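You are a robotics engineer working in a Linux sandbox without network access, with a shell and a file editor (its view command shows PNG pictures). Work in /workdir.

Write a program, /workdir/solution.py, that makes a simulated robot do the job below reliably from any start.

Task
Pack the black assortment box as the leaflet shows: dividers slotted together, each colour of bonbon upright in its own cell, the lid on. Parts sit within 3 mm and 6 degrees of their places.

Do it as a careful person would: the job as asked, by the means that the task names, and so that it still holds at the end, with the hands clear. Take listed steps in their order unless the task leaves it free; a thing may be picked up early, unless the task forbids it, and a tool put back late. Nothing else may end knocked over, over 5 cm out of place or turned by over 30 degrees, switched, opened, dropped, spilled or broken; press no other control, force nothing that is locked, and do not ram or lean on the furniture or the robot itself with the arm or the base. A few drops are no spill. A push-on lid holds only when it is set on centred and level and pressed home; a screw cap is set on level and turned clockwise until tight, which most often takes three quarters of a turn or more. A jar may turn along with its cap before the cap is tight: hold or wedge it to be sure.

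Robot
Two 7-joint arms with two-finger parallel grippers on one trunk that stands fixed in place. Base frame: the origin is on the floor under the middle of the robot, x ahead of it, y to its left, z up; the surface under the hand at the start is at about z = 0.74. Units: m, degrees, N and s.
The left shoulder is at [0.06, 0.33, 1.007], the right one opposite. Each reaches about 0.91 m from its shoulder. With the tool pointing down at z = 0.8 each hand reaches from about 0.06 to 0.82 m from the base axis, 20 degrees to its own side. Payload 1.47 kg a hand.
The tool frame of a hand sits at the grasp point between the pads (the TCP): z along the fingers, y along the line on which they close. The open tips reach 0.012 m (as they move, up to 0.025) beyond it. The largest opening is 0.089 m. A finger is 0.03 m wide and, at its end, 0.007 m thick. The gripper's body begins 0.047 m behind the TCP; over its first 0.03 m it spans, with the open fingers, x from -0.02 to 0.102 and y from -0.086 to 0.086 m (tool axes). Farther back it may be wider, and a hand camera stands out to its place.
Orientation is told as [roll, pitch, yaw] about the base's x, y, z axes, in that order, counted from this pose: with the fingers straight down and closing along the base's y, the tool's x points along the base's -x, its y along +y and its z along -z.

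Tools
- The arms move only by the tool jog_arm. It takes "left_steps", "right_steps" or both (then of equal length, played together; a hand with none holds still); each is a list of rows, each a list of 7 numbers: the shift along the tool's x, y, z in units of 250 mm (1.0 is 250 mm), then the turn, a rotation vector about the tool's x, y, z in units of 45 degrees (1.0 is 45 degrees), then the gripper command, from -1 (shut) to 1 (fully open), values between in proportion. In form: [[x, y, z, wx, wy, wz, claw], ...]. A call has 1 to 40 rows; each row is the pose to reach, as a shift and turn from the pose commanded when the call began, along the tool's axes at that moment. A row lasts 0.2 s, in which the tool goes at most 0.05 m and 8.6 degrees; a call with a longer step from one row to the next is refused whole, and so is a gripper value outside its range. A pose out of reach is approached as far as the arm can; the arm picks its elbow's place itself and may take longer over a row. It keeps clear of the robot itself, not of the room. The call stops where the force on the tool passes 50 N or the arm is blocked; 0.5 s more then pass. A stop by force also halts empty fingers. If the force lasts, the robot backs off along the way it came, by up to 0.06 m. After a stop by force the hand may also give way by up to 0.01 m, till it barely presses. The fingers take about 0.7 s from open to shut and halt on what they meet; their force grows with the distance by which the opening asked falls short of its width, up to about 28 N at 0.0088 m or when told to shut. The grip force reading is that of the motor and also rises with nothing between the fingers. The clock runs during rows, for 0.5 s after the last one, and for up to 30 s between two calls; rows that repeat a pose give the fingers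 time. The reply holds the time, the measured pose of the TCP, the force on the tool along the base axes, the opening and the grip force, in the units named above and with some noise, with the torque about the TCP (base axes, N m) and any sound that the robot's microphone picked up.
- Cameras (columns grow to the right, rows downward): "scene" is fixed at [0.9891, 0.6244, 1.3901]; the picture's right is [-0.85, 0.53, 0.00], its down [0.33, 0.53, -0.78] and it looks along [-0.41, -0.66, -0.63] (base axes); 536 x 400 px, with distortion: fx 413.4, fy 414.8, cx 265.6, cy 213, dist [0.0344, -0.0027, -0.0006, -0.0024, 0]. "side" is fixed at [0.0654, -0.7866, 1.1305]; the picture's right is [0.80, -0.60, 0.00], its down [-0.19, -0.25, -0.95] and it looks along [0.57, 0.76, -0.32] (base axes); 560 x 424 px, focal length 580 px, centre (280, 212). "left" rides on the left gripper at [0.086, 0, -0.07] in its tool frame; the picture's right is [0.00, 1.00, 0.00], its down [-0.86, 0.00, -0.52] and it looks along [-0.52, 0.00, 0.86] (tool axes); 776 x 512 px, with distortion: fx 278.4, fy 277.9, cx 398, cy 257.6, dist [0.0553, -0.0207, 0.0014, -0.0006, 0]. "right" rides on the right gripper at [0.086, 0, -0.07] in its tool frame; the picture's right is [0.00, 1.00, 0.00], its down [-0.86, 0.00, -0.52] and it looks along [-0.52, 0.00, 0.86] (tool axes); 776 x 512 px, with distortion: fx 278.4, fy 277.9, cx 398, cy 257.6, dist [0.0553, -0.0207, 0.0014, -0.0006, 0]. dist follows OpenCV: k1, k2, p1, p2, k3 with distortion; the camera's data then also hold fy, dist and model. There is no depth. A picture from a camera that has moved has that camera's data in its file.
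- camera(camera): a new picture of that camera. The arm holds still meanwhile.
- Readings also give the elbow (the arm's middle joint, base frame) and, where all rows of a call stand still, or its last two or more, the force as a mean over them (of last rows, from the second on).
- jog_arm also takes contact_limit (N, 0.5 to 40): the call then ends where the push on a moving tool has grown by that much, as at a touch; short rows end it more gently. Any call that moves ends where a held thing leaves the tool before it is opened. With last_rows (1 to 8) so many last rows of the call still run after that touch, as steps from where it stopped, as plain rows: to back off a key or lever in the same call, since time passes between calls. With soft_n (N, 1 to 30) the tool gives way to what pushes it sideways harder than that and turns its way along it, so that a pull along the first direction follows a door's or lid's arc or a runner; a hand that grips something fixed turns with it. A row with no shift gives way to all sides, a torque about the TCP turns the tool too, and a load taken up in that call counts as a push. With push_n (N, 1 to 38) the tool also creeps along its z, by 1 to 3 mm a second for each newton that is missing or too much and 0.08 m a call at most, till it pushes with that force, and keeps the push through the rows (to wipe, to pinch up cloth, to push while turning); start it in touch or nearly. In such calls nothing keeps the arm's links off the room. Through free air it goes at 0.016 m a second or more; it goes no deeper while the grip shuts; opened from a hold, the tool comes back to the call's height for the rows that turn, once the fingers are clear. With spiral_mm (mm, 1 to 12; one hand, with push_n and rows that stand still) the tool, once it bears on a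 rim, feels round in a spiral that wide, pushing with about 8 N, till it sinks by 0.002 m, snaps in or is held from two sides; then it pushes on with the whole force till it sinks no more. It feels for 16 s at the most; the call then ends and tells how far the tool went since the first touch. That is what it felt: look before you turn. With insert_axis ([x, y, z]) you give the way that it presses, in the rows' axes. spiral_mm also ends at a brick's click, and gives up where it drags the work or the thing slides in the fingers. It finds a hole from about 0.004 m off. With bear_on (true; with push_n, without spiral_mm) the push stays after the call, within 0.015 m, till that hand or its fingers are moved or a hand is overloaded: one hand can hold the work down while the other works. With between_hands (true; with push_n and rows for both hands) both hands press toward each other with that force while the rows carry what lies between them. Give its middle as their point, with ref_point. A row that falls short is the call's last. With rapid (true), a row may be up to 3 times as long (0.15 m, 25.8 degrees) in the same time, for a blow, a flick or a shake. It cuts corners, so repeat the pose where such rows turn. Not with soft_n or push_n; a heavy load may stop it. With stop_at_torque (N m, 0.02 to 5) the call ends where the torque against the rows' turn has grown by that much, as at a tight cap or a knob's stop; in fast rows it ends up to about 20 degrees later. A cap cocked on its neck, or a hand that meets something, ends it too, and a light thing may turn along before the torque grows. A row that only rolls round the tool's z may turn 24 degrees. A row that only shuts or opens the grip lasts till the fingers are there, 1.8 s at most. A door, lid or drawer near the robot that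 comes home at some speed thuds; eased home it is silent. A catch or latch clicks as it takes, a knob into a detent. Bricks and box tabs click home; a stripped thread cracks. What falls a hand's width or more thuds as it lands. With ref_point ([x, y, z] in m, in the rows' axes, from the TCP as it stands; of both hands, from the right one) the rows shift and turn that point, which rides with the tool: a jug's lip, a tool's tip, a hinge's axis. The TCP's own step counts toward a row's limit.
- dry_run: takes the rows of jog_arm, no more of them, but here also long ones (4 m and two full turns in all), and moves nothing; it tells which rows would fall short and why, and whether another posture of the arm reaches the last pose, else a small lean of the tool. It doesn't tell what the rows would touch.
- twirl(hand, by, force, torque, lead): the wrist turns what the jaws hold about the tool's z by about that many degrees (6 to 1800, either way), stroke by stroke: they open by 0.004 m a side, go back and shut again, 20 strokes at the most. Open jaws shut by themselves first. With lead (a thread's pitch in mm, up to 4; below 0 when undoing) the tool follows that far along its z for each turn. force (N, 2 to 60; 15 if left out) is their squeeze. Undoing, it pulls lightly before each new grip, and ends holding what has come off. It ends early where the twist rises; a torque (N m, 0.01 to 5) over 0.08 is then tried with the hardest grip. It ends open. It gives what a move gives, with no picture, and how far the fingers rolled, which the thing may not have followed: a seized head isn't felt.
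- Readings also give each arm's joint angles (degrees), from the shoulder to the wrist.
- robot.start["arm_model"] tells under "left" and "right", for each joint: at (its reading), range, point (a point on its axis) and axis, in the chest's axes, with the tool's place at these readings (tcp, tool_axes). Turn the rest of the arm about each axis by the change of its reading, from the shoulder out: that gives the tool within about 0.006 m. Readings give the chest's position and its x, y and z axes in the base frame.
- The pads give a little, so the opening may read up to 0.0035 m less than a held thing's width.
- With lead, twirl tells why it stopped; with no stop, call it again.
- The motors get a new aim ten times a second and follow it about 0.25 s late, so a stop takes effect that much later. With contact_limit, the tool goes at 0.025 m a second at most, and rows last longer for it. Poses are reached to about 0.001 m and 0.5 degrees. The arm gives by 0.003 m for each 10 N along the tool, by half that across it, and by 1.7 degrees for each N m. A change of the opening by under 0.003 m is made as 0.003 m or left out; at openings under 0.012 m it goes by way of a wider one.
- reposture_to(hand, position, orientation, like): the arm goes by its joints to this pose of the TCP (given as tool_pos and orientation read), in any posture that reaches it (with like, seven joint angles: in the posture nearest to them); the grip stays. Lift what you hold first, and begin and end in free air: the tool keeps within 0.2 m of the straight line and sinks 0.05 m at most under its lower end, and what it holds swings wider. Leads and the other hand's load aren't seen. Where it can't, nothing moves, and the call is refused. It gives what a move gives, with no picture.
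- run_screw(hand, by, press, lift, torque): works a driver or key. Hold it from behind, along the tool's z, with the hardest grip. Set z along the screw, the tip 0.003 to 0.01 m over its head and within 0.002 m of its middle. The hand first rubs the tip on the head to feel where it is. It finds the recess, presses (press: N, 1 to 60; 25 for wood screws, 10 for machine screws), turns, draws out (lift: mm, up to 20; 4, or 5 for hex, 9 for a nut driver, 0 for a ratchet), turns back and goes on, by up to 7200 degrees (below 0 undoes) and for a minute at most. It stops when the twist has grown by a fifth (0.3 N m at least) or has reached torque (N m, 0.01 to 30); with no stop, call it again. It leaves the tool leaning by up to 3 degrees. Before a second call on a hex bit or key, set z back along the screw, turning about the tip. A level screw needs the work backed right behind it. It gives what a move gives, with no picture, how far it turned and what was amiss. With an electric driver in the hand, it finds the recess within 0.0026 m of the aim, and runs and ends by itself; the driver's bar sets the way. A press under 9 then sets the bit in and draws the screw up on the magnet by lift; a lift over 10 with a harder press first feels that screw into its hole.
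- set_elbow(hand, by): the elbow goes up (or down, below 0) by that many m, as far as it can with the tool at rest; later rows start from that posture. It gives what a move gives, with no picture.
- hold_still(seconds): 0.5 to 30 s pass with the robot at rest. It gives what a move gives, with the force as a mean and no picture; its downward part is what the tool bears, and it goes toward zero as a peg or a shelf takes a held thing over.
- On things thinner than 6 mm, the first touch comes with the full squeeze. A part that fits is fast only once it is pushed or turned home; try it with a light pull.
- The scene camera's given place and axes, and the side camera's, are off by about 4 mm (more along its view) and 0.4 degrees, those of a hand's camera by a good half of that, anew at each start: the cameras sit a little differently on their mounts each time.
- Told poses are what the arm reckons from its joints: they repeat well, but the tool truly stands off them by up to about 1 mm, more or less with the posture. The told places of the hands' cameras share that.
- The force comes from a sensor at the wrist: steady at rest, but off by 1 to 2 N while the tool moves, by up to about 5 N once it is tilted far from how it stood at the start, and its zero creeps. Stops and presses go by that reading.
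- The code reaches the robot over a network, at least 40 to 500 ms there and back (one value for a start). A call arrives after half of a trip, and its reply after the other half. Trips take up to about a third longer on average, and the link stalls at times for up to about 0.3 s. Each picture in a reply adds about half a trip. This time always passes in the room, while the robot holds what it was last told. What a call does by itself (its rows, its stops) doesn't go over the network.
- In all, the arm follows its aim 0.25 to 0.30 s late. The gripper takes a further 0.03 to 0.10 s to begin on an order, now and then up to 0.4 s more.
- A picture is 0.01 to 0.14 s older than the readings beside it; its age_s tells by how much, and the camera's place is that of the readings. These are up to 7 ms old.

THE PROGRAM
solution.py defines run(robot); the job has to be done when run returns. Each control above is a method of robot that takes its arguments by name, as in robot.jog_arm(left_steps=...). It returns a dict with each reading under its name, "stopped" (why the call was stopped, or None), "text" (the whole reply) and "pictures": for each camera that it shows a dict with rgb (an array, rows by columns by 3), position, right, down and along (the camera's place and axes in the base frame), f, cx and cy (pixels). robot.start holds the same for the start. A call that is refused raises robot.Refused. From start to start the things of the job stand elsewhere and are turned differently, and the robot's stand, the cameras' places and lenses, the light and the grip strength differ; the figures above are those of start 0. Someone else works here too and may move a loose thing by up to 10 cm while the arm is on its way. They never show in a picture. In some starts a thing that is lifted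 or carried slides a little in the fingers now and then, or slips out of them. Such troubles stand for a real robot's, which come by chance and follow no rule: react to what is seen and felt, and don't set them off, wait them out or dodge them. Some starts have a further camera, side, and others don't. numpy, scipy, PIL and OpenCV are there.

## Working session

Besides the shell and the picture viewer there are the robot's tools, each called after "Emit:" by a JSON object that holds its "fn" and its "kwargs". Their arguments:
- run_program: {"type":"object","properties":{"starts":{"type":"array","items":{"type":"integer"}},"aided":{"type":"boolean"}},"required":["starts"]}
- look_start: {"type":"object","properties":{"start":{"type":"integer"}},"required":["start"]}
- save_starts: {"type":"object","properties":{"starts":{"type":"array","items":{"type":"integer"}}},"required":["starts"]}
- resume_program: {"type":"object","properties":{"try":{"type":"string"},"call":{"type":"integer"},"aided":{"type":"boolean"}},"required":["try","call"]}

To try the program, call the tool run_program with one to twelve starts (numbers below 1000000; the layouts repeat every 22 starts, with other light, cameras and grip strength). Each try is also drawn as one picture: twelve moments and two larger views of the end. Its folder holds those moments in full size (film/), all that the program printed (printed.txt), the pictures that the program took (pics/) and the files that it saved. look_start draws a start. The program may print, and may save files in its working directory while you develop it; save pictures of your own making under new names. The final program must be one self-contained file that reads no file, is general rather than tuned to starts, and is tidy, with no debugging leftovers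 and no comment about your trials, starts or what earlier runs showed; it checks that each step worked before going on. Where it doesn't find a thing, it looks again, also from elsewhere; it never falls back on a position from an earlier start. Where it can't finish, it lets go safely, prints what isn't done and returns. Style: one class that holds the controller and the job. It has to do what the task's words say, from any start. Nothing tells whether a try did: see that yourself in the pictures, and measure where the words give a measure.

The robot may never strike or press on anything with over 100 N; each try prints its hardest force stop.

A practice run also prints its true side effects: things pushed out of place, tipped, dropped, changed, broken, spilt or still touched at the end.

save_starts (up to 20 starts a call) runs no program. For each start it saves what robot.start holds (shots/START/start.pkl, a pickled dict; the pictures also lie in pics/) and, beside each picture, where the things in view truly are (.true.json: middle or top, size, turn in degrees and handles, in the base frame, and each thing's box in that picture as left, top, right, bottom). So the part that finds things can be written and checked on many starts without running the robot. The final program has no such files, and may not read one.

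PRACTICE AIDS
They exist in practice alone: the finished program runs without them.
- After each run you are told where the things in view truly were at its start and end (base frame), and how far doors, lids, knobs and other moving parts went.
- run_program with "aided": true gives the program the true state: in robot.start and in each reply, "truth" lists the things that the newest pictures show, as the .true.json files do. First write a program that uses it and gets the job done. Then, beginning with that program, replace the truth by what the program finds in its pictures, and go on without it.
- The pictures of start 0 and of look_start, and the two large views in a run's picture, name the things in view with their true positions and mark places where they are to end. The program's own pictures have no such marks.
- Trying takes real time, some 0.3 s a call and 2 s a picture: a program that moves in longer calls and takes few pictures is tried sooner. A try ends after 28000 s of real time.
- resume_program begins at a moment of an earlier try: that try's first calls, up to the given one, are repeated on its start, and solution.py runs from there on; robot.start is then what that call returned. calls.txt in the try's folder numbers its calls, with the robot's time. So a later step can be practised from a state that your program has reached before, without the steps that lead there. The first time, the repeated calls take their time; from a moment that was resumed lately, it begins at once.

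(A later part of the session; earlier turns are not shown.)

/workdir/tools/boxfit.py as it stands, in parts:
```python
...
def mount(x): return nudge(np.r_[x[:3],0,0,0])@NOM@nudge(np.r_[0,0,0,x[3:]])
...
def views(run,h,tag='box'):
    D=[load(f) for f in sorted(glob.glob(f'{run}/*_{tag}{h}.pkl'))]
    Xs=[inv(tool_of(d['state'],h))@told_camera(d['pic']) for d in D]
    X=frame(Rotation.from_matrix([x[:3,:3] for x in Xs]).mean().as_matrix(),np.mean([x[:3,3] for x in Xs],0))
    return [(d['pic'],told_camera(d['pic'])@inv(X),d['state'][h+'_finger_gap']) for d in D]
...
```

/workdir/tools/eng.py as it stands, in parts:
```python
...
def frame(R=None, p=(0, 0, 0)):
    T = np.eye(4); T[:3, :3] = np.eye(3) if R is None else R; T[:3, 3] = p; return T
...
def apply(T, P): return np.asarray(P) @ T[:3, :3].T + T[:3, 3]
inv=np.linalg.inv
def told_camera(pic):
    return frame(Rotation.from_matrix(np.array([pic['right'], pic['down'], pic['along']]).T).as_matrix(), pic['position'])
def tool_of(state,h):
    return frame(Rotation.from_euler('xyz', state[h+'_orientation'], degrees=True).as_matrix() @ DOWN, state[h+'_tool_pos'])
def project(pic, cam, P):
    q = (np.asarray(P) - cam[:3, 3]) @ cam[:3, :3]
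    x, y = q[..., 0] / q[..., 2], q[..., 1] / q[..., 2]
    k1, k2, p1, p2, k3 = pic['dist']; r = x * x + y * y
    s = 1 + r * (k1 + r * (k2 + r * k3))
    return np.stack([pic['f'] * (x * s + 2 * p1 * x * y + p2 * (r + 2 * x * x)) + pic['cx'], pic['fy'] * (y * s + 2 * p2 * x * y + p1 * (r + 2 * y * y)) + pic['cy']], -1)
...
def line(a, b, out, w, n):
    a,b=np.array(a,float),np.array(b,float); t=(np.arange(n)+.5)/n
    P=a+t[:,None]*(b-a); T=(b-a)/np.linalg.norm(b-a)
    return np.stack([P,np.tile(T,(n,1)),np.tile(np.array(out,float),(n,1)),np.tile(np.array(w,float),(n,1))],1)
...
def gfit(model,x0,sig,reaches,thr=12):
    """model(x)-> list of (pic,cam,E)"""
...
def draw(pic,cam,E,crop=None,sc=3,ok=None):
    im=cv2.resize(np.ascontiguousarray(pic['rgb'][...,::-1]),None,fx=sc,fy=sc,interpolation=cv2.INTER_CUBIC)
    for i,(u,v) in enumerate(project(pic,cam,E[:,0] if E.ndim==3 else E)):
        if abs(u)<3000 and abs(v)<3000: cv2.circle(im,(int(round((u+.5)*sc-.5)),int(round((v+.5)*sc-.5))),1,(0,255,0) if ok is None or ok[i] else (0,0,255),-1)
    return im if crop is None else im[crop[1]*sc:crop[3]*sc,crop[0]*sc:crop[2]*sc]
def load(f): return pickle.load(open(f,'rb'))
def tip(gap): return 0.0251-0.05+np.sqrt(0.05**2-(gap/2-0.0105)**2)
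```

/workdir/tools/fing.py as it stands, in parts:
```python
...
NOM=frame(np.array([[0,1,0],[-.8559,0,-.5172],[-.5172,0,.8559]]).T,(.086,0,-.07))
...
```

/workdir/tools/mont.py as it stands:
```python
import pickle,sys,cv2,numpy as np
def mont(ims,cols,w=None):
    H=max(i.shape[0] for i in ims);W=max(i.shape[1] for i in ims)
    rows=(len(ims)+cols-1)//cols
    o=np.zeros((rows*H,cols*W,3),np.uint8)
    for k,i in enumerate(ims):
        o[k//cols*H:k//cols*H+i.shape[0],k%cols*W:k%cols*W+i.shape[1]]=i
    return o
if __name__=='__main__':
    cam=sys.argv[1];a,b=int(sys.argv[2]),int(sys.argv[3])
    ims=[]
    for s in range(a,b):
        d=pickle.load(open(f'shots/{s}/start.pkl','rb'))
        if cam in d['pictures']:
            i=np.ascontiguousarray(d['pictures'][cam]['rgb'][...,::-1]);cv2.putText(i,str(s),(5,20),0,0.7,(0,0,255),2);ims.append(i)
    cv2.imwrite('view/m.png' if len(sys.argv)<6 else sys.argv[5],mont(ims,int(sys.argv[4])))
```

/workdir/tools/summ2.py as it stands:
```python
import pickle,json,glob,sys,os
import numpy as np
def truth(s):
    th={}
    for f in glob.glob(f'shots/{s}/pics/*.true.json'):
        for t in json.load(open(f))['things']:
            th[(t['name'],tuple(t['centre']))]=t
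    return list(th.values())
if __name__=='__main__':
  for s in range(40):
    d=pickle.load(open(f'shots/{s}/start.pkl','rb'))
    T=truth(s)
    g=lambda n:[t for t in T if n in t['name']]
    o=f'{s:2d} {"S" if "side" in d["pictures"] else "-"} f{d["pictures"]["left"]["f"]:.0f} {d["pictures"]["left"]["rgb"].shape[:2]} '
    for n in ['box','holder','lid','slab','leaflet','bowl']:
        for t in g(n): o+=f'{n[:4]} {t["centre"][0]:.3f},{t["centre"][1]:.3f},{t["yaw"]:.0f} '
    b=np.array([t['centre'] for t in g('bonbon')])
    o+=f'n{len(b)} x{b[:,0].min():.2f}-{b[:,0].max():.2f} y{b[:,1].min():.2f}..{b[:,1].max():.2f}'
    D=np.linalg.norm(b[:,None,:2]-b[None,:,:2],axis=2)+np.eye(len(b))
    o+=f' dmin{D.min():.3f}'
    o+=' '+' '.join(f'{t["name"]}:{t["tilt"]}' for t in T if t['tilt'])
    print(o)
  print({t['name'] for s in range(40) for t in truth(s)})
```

View /workdir/view/a.png

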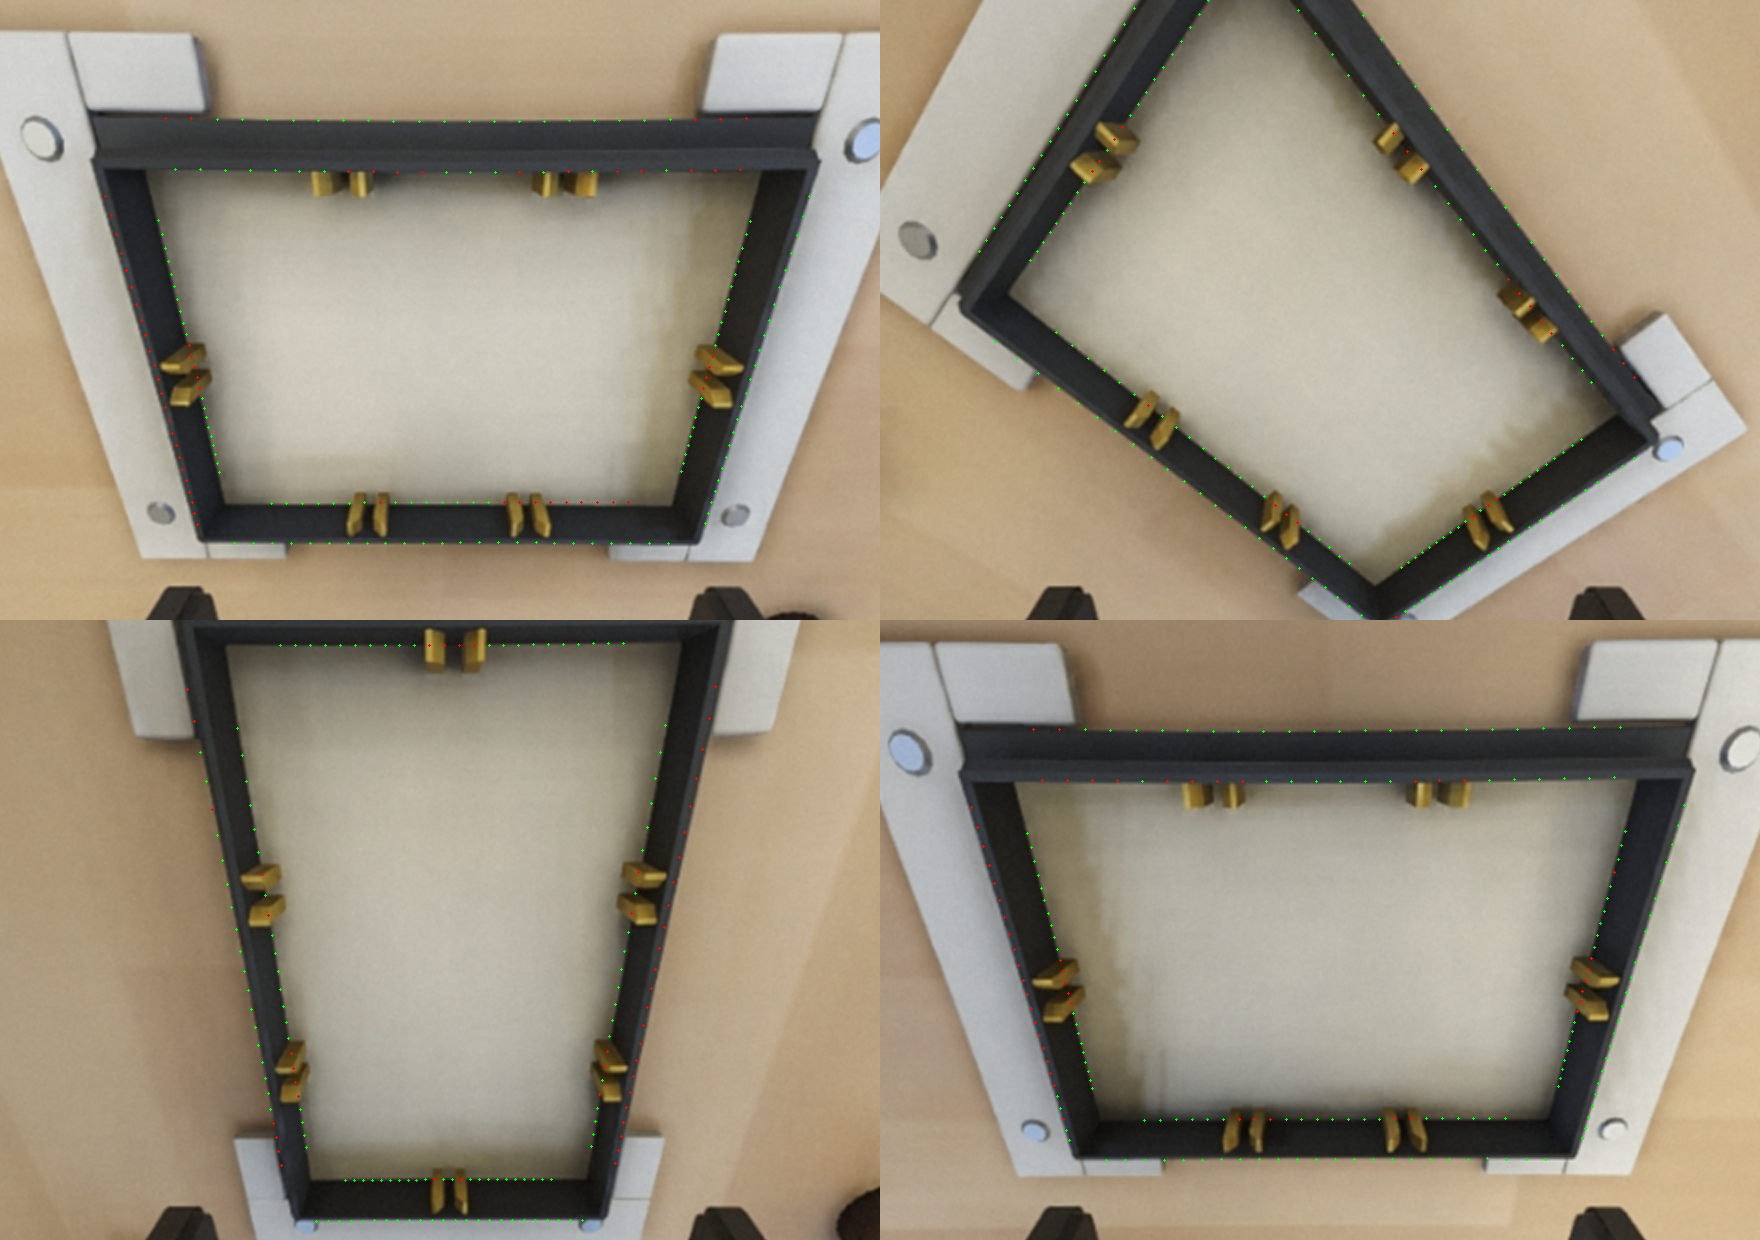

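```bash
cd /workdir; cat > tools/joint.py <<'E'
import sys,glob; sys.path.insert(0,'tools')
from eng import *
from boxfit import views,mount,NOM
from mont import mont
W=(.5,.4,.1)
def boxedges(T,eye,m):
    # m: flange b(bottom), flange b(top), outer a,b, inner a,b, rim h, floor h, outer h
    e=apply(inv(T),eye);E=[]
    for ax in (0,1):
        for s in (-1,1):
            o=np.zeros(3);o[ax]=s;t=np.zeros(3);t[1-ax]=1
            ang=lambda q:(q[0]-s*e[ax])/(e[2]-q[1])
            outer=[((.071,M0[0])[ax],0),((.071,M0[1])[ax],.006),(M0[2+ax],M0[8])]
            k=max(range(3),key=lambda i:ang(outer[i])+(.0015/(e[2]) if i<2 and ax==0 else 0))
            q=[(m[0],0),(m[1],.006),(m[2+ax],m[8])][k]
            L=0.036 if (k<2) else (0.058,0.038)[1-ax]
            if k==2 or ax==1: E.append(line(o*q[0]-t*L+(0,0,q[1]),o*q[0]+t*L+(0,0,q[1]),o,W,24))
            inner=[(m[4+ax],m[6]),(m[4+ax],m[7])]
            q=inner[0 if s*e[ax]>M0[4+ax] else 1]
            for a,b in ([(-.034,-.009),(.009,.034)],[(-.054,-.030),(-.012,.012),(.030,.054)])[ax]:
                E.append(line(o*q[0]+t*a+(0,0,q[1]),o*q[0]+t*b+(0,0,q[1]),-o,W,10))
    E=np.concatenate(E);E[:,:3]=E[:,:3]@T[:3,:3].T;E[:,0]+=T[:3,3]
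    return E
M0=np.array([.049,.049,.064,.043,.062,.041,.022,.0064,.0215])
def fingers(gap,m):
    z=tip(gap);g=gap/2;E=[]
    for s in(-1,1):
        E+=[line((m[0],s*(g+m[1]),z-.008),(m[0],s*(g+m[1]),z-.026),(0,-s,0),W,14),
            line((.008,s*(g+m[2]),z+m[3]),(-.008,s*(g+m[2]),z+m[3]),(0,-s,0),W,14),
            line((m[4],s*(g+m[5]),z-.006),(m[4],s*(g+m[5]),z-.015),(0,s,0),W,8),
            line((m[6],s*(g+m[7]),z-.019),(m[6],s*(g+m[7]),z-.031),(0,s,0),W,10),
            line((m[8],s*(g+.0028),z+m[9]),(m[8],s*(g+.0052),z+m[9]),(0,0,1),W,8)]
    return np.concatenate(E)
F0=np.array([-.0135,0,0,0,.015,.0068,.009,.0105,.0142,-.001])
if __name__=='__main__':
    sets=[(r,h) for r in ('runs/008_start9','runs/008_start13') for h in ('right','left')]
    VB=[views(r,h) for r,h in sets];VG=[views(r,h,'gap') for r,h in sets]
    def T(x): return frame(Rotation.from_euler('z',-np.pi/2+x[3]).as_matrix(),np.array([.603,.01,.74])+x[:3])
    def model(x):
        o=[]
        for i in range(4):
            y=x[19+10*i:29+10*i];X=mount(y[:6])
            o+=[(p,t@X,boxedges(T(y[6:]),(t@NOM)[:3,3],M0+x[:9])) for p,t,g in VB[i]]
            o+=[(p,X,fingers(g,F0+x[9:19])) for p,t,g in VG[i]]
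        return o
    x0=np.zeros(59)
    for i,(r,h) in enumerate(sets): x0[19+10*i:25+10*i]=np.load(f'{r}/X{h}.npy')
    sig=[.001]*9+[.003,.002,.001,.001,.002,.003,.005,.005,.0003,.003]+([.003]*3+[.005]*3+[.002,.002,.0003,.01])*4
    x,sd,rr,ok=gfit(model,x0,sig,[8,5,3,2,2])
    print((M0+x[:9])*1e3,'\n',(F0+x[9:19])*1e3,'\n',sd[9:19]*1e3,ok.mean(),rr[ok].std())
    np.save('tools/joint.npy',x)
    for i in range(4):
        y=x[19+10*i:29+10*i];print(sets[i],(y[:3]*1e3).round(2),np.degrees(y[3:6]).round(2),(y[6:9]*1e3).round(2),np.degrees(y[9]).round(2))
        for use in ([0],[0,3]):
            z,sd,r2,o2=gfit(lambda z:[(VG[i][j][0],mount(z),fingers(VG[i][j][2],F0+x[9:19])) for j in use],np.zeros(6),[.003]*3+[.004]*3,[14,8,4,2,2])
            print('    fingers only',use,(z[:3]*1e3).round(2),np.degrees(z[3:6]).round(2),o2.mean().round(2),r2[o2].std().round(2))
        print('    box per view',' '.join(str((gfit(lambda z:[(p,t@mount(y[:6]),boxedges(T(z),(t@NOM)[:3,3],M0+x[:9]))],y[6:],[.003]*3+[.02],[4,2,2])[0][:3]*1e3).round(1)) for p,t,g in VB[i]))
    ms=model(x);off=np.cumsum([0]+[len(m[2]) for m in ms])
    cv2.imwrite('view/a.png',mont([draw(*ms[i],(200,270,400,420),3,ok[off[i]:off[i+1]]) for i in (9,10,12,23,24,26)],3))
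E
python3 tools/joint.py
```

```text
[48.8642 48.8515 64.761  43.7083 61.934  40.9471 22.0209  6.2054 20.0977] 
 [-14.4305   0.0667   0.1911  -0.4857  16.0914   6.915    8.042   13.9039  13.7426   0.6716] 
 [0.0838 0.0202 0.021  0.2028 0.0792 0.032  0.0772 0.0319 0.2032 0.3134] 0.9472057368941642 0.28495890700211046
('runs/008_start9', 'right') [-3.74 -0.47  2.53] [-0.16  0.24 -0.07] [ 0.32 -0.05  0.35] 0.0
    fingers only [0] [-3.87 -0.04  2.3 ] [-0.05  0.06 -0.01] 1.0 0.08
    fingers only [0, 3] [-3.85 -0.2   2.28] [-0.06  0.12 -0.02] 1.0 0.1
    box per view [0.3 0.  0.4] [ 0.4 -0.1  0.3] [ 0.3 -0.   0.2] [ 0.3 -0.3  0.3] [ 0.3 -0.1  0.3] [ 0.3 -0.3  0.1] [ 0.3 -0.1  0.3] [0.4 0.  0.3] [ 0.4 -0.1  0.7]
('runs/008_start9', 'left') [-0.23 -0.12  0.14] [-0.15  0.18 -0.18] [ 0.01 -0.48 -0.16] 0.04
    fingers only [0] [-0.53  0.03 -0.12] [ 0.01  0.13 -0.09] 1.0 0.09
    fingers only [0, 3] [-0.62  0.   -0.27] [ 0.1   0.14 -0.1 ] 1.0 0.11
    box per view [ 0.1 -0.5  0.1] [-0.1 -0.5  0.5] [-0.  -0.4 -0. ] [ 0.  -0.5 -0.5] [-0.  -0.4 -0.4] [-0.1 -0.5 -0.3] [-0.  -0.6 -0.4] [ 0.1 -0.3 -0.1] [-0.  -0.5  0. ]
('runs/008_start13', 'right') [ 0.11 -1.42 -1.76] [-0.14  0.01 -0.03] [-0.04  0.17 -0.4 ] 0.01
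    fingers only [0] [ 0.06 -1.25 -1.97] [-0.09 -0.06 -0.02] 1.0 0.08
    fingers only [0, 3] [ 0.02 -1.24 -1.96] [-0.06 -0.07 -0.02] 1.0 0.12
    box per view [-0.3  0.3 -0.5] [ 0.1  0.  -0. ] [-0.   0.1 -0.4] [-0.  -0.  -0.3] [-0.1  0.4 -0.5] [-0.2  0.3 -0.3] [ 0.1  0.1 -0.5] [-0.   0.  -0.4] [-0.1  0.2 -0.4]
('runs/008_start13', 'left') [-0.87 -2.95  3.85] [ 0.01 -0.09 -0.07] [0.84 0.71 0.19] 0.08
    fingers only [0] [-0.94 -3.03  3.7 ] [ 0.06 -0.05 -0.02] 1.0 0.09
    fingers only [0, 3] [-0.99 -2.76  3.67] [ 0.11 -0.16  0.02] 1.0 0.13
    box per view [0.8 0.4 0.7] [0.9 0.9 0.6] [0.8 0.5 0.4] [0.7 0.4 0.4] [0.9 0.4 0.5] [0.7 0.8 0.2] [0.8 1.1 0.1] [ 1.   1.3 -0. ] [0.9 1.8 0.2]
```

View /workdir/view/a.png

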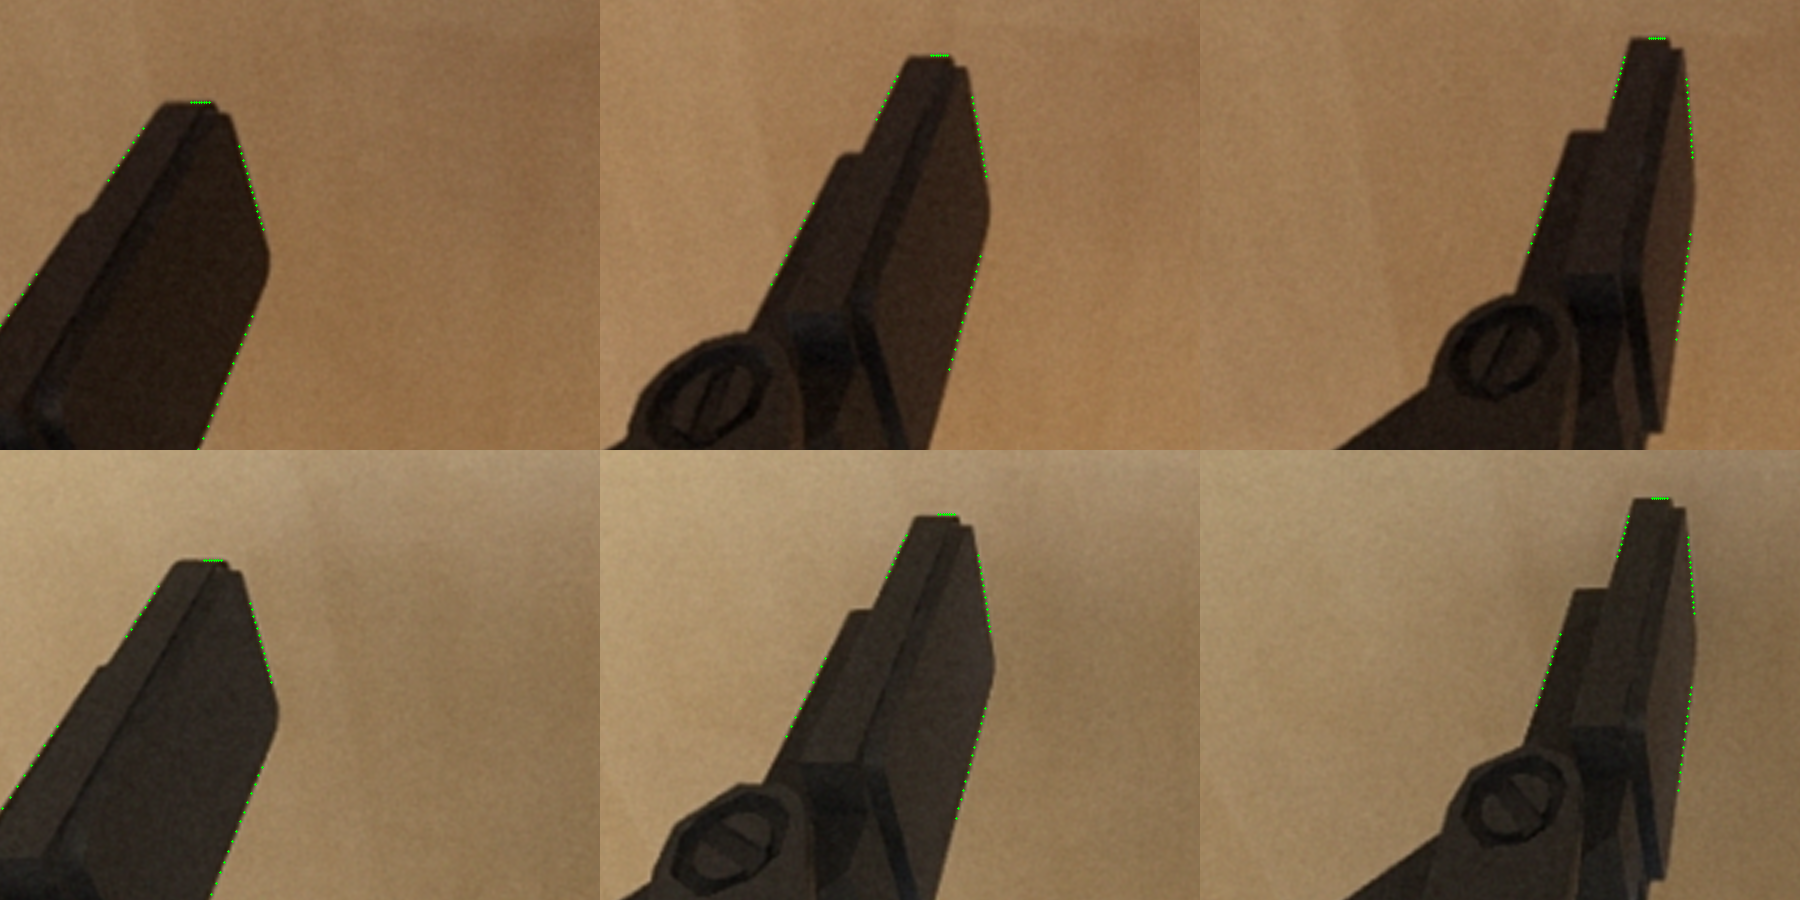

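```bash
cd /workdir
cat > tools/dims.py <<'E'
import sys,glob; sys.path.insert(0,'tools')
from eng import *
from boxfit import mount,NOM
from joint import fingers,F0
from mont import mont
F=F0+np.load('tools/joint.npy')[9:19]
def calib(start,h):
    d=load(f'shots/{start}/start.pkl');p=d['pictures'][h]
    z=gfit(lambda z:[(p,mount(z),fingers(.0887,F))],np.zeros(6),[.003]*3+[.004]*3,[14,8,4,2,2])[0]
    return inv(inv(tool_of(d,h))@told_camera(p))@mount(z)
C={h:calib(0,h) for h in('left','right')}
def get(f,h):
    d=load(f);return d['pic'],told_camera(d['pic'])@C[h]
def ring(c,r,z,n=60):
    a=np.arange(n)*2*np.pi/n;return np.c_[c[0]+r*np.cos(a),c[1]+r*np.sin(a),np.full(n,c[2]+z)]
def sphere(c,R,eye,n=60):
    v=c-eye;D=np.linalg.norm(v);v/=D;u=np.cross(v,[0,1,0]);u/=np.linalg.norm(u);w=np.cross(v,u);a=np.arange(n)*2*np.pi/n
    return c-v*R*R/D+R*np.sqrt(1-(R/D)**2)*(np.cos(a)[:,None]*u+np.sin(a)[:,None]*w)
if __name__=='__main__':
    ims=[]
    for f,h,c in [('runs/007_start0/05_pre.pkl','right',(.523,-.296,.748)),('runs/007_start0/09_pre.pkl','right',(.546,-.053,.74)),('runs/006_start0/04_sideview.pkl','right',(.546,-.053,.74)),('runs/004_start0/08_bonbon.pkl','right',(.546,-.053,.74)),('runs/004_start0/02_leaflet2.pkl','right',(.786,-.134,.74))]:
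        p,cam=get(f,h);c=np.array(c)
        P=np.concatenate([ring(c,.0143,.0105,40),ring(c,.012,0,40),sphere(c+[0,0,.0123],.0132,cam[:3,3],40)])
        u,v=project(p,cam,c+[0,0,.012]).astype(int);r=50 if len(ims)!=2 and len(ims)!=4 else 25
        ims.append(draw(p,cam,P,(u-r,v-r,u+r,v+r),150//r))
    top=mont(ims,5);ims=[]
    Tl=frame(Rotation.from_euler('z',-100,degrees=True).as_matrix(),(.745,.262,.74))
    def rect(a,b,z,n=12): return np.concatenate([line((-a,s*b,z),(a,s*b,z),(0,0,0),(0,0,0),2*n)[:,0] for s in(-1,1)]+[line((s*a,-b,z),(s*a,b,z),(0,0,0),(0,0,0),max(4,int(n*b/a*2)))[:,0] for s in(-1,1)])
    P=apply(Tl,np.concatenate([rect(.069,.048,0),rect(.068,.004,.038),rect(.025,.009,.052,6)]))
    for f,cr in [('runs/007_start0/21_lid.pkl',(275,70,525,370)),('runs/004_start0/12_lid2.pkl',(240,130,560,390))]:
        p,cam=get(f,'left');ims.append(draw(p,cam,P,cr,3))
    b=np.zeros((900,1710,3),np.uint8);b[:900,:750]=ims[0];b[:780,750:]=ims[1]
    t=np.zeros((300,1710,3),np.uint8);t[:top.shape[0],:top.shape[1]]=top
    cv2.imwrite('view/a.png',np.vstack([t,b]))
E
python3 tools/dims.py
```

```text
(no output)
```

View /workdir/view/a.png

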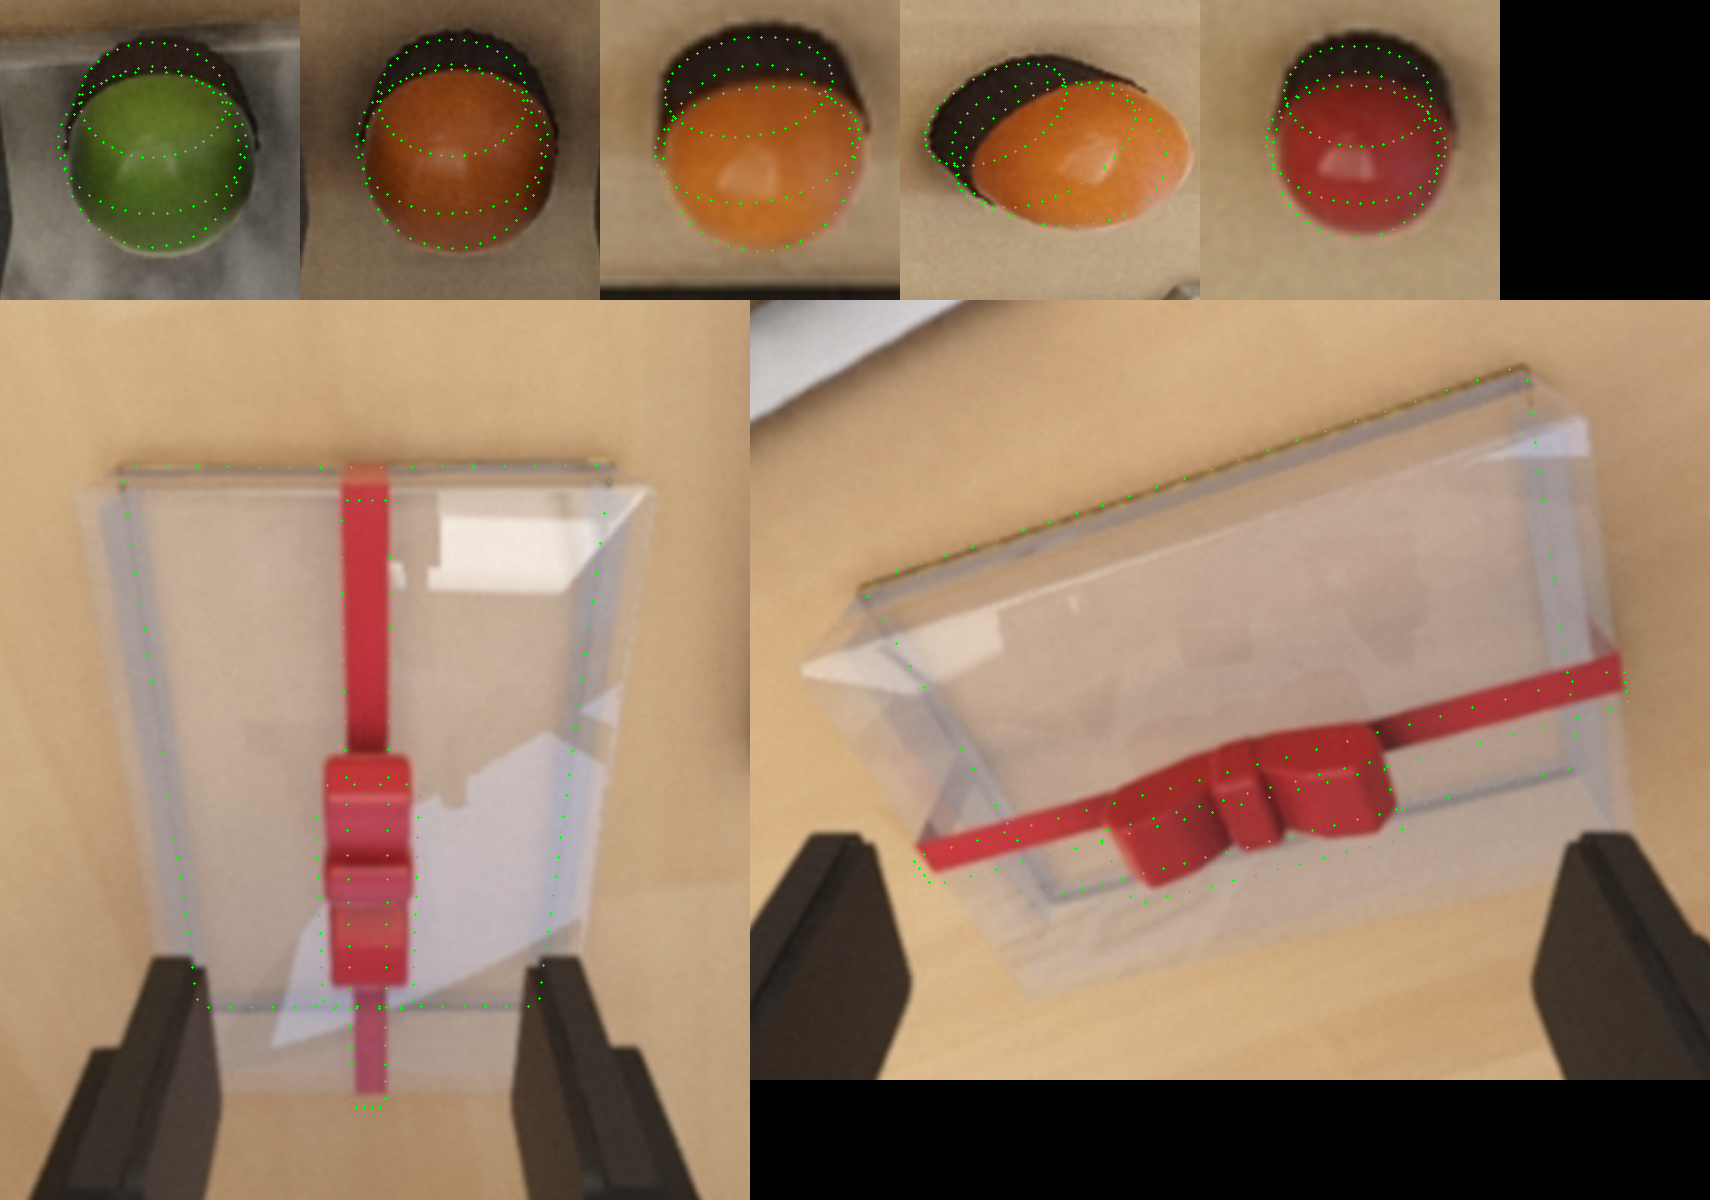

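```bash
cd /workdir; cat > tools/col.py <<'E'
import sys,glob,json; sys.path.insert(0,'tools')
from eng import *
from summ2 import truth
def wood(rgb):
    px=rgb[4:290:4,::4].reshape(-1,3).astype(np.float32)+1
    ch=np.log(px[:,:2]/px[:,1:]); keep=(px[:,1]>50)
    c=np.array([.19,.30])
    for r in (.22,.12,.07,.05):
        m=keep&(np.linalg.norm(ch-c,axis=1)<r); c=np.median(ch[m],0)
    return np.median(px[m],0),m.mean()
if __name__=='__main__':
    for f in sorted(glob.glob('runs/007_start0/*.pkl'))[4:20:2]: w,m=wood(load(f)['pic']['rgb']);print(w,np.log(w[:2]/w[1:]).round(2),round(m,2),end=' | ')
    print();C={};Wd=[]
    for s in range(40):
        d=load(f'shots/{s}/start.pkl')
        for h in('left','right'):
            p=d['pictures'][h];cam=told_camera(p);w,m=wood(p['rgb']);Wd.append(np.r_[w,np.log(w[:2]/w[1:]),m])
            for t in json.load(open(f'shots/{s}/pics/000_{h}.true.json'))['things']:
                c=np.array(t['centre'])
                if 'bonbon' in t['name']: c=c+[0,0,.004];n=t['name'].split()[0]
                elif 'lid' in t['name']: c=c+[0,0,.022];n='bow'
                elif 'slab' in t['name'] or 'holder' in t['name'] or 'box' in t['name']: c=c+[.02,0,0];n=t['name'].split()[1]
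                else: continue
                u,v=project(p,cam,c).round().astype(int)
                if 60<u<716 and 10<v<290:
                    q=np.median(p['rgb'][v-3:v+4,u-3:u+4].reshape(-1,3),0)+4;q=np.log(q/(w+4));C.setdefault(n,[]).append([q[0]-q[1],q[1]-q[2],q.max()])
    Wd=np.array(Wd);print('wood',Wd.min(0),Wd.max(0))
    for n,v in C.items(): v=np.array(v);print('%-10s'%n,len(v),np.median(v,0).round(2),np.percentile(v,2,0).round(2),np.percentile(v,98,0).round(2))
E
python3 tools/col.py
```

```text
[170. 144. 106.] [0.17 0.31] 0.82 | [158. 137. 109.] [0.14 0.23] 0.42 | [159. 138. 107.] [0.14 0.25] 0.75 | [166. 141. 109.] [0.16 0.26] 0.56 | [185. 157. 117.] [0.16 0.29] 0.89 | [161. 137. 105.] [0.16 0.27] 0.59 | [185. 157. 116.] [0.16 0.3 ] 0.66 | [162. 138. 106.] [0.16 0.26] 0.45 | 
wood [138.     117.      79.       0.0065   0.1252   0.4179] [235.     212.     177.       0.2551   0.3927   0.899 ]
lemon      42 [-0.02  0.77  0.08] [-0.05  0.49 -0.06] [0.02 0.98 0.15]
apricot    43 [0.35 0.46 0.04] [ 0.26  0.23 -0.04] [0.42 0.61 0.09]
lime       42 [-0.34  0.53 -0.08] [-0.37  0.35 -0.32] [-0.29  0.67  0.  ]
rose       60 [ 0.24 -0.33  0.13] [ 0.19 -0.37 -0.14] [ 0.33 -0.29  0.23]
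slab       37 [-0.11 -0.19  0.24] [-0.16 -0.24  0.19] [-0.1  -0.16  0.32]
blueberry  18 [ 0.15 -0.77  0.09] [ 0.11 -0.88 -0.15] [ 0.17 -0.69  0.14]
holder     45 [-0.13 -0.22  0.18] [-0.17 -0.3  -0.53] [0.09 0.53 0.37]
coconut    38 [-0.1  -0.18  0.37] [-0.14 -0.22  0.16] [-0.07 -0.14  0.47]
cherry     37 [ 0.75 -0.17 -0.16] [ 0.46 -0.26 -0.36] [ 0.91 -0.11 -0.07]
espresso   36 [ 0.08 -0.16 -0.74] [ 0.01 -0.28 -1.01] [ 0.17 -0.08 -0.42]
box        16 [-0.1  -0.14  0.28] [-0.15 -0.22  0.24] [-0.09 -0.11  0.4 ]
```

```bash
cd /workdir && ls tools runs && cat tools/base.py
```

```text
runs:
002_start1
004_start0
005_start0
006_start0
007_start0
008_start13
008_start9

tools:
base.py
boxfit.py
chk.py
col.py
dims.py
eng.py
fing.py
joint.npy
joint.py
mont.py
show.py
summ.py
summ2.py
import numpy as np, cv2, pickle
from scipy.spatial.transform import Rotation as Rot
np.set_printoptions(precision=4, suppress=True, linewidth=200)
R0 = np.diag([-1.0, 1.0, -1.0])
def rpy(r, p, y):
    return Rot.from_euler('xyz', [r, p, y], degrees=True).as_matrix() @ R0
def G(gap): return float(np.clip(gap/0.0887*2-1,-1,1))
class Dev:
    def __init__(s, robot):
        s.r = robot; s.s = dict(robot.start); s.g = {'left': 1.0, 'right': 1.0}; s.n = 0
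        for h in s.g: s.g[h]=-1.0 if s.s[h+'_grasp_force']>15 else G(s.s[h+'_finger_gap'])
        s.cmd={h:s.pose(h) for h in s.g}
    def pose(s, h):
        return np.array(s.s[h + '_tool_pos']), rpy(*s.s[h + '_orientation'])
    def rows(s, h, p, R, g, step=0.04, astep=8):
        p0, Rc = s.cmd[h]
        d = Rc.T @ (np.array(p) - p0); w = Rot.from_matrix(Rc.T @ R).as_rotvec(degrees=True)
        n = int(max(1, np.ceil(np.linalg.norm(d) / step), np.ceil(np.linalg.norm(w) / astep)))
        return [list(np.r_[d * k / n / .25, w * k / n / 45, g]) for k in range(1, n + 1)]
    def rep(s,h,o,tag):
        p,R=s.pose(h);pc,Rc=s.cmd[h]
        print(h[0], tag, o[h + '_tool_pos'], o[h + '_orientation'],'err',np.round((p-pc)*1e3,1),np.round(Rot.from_matrix(R@Rc.T).as_rotvec(degrees=True),1), 'F', o[h + '_wrist_force'], 'T', o[h+'_ft_torque'], 'gap', o[h + '_finger_gap'], o[h + '_grasp_force'], 'q7',o[h+'_joint angles'][6], 't', o['t'], [l[:110] for l in o['text'].split('\n') if not l.startswith(('left','right','t:','chest'))] or '')
    def move(s, h, p=None, R=None, g=None, step=0.04, hold=0, **kw):
        p0, Rc = s.cmd[h]
        p = p0 if p is None else np.array(p,float); R = Rc if R is None else R
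        if g is not None: s.g[h] = g
        rows = s.rows(h, p, R, s.g[h], step)
        rows += [rows[-1]] * hold
        o = s.r.jog_arm(**{h + '_steps': [[float(v) for v in r] for r in rows]}, **kw)
        s.s.update(o); s.cmd[h]=(p,R)
        s.rep(h,o,'move')
        if o['stopped']: s.cmd[h]=s.pose(h)
        return o
    def rel(s,h,d,**kw): return s.move(h,s.cmd[h][0]+d,**kw)
    def fine(s,h,p,R,n=2):
        for _ in range(n):
            s.cmd[h]=s.pose(h); s.move(h,p,R,hold=2)
    def grip(s, h, g):
        s.g[h] = g
        o = s.r.jog_arm(**{h + '_steps': [[0,0,0,0,0,0,float(g)]]}); s.s.update(o); s.rep(h,o,'grip %.4f'%((g+1)/2*.0887))
        return o
    def still(s,h,t=0.5):
        o=s.r.hold_still(seconds=t); s.s.update(o); s.rep(h,o,'still'); return o
    def pic(s, c, name=None):
        o = s.r.camera(camera=c); p = o['pictures'][c]
        s.s.update({k:v for k,v in o.items() if k!='pictures'})
        s.n += 1
        pickle.dump({'pic': p, 'state': {k: v for k, v in s.s.items() if k not in ('pictures',)}, 'truth': o.get('truth')}, open(f'{s.n:02d}_{name or c}.pkl', 'wb'))
        cv2.imwrite(f'{s.n:02d}_{name or c}.png',p['rgb'][...,::-1])
        return o
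    def tr(s,o,name):
        for t in o['truth']['things'] if isinstance(o['truth'],dict) else o['truth']:
            if name in t['name']: print('   TRUE',t['name'],t['centre'],t['yaw'],t['tilt'],t['foot_top_z'])
def tip(gap): return 0.0251-0.05+np.sqrt(0.05**2-(gap/2-0.0105)**2)
def servo(d,h,p,R,tol=0.0004,n=4):
    p=np.array(p,float)
    d.move(h,p,R,hold=1)
    for _ in range(n):
        pm,Rm=d.pose(h); e=p-pm; w=Rot.from_matrix(R@Rm.T).as_rotvec()
        if np.abs(e[:2]).max()<tol and np.abs(w).max()<0.004: break
        d.move(h,d.cmd[h][0]+0.7*e,Rot.from_rotvec(0.7*w).as_matrix()@d.cmd[h][1],hold=1)
```

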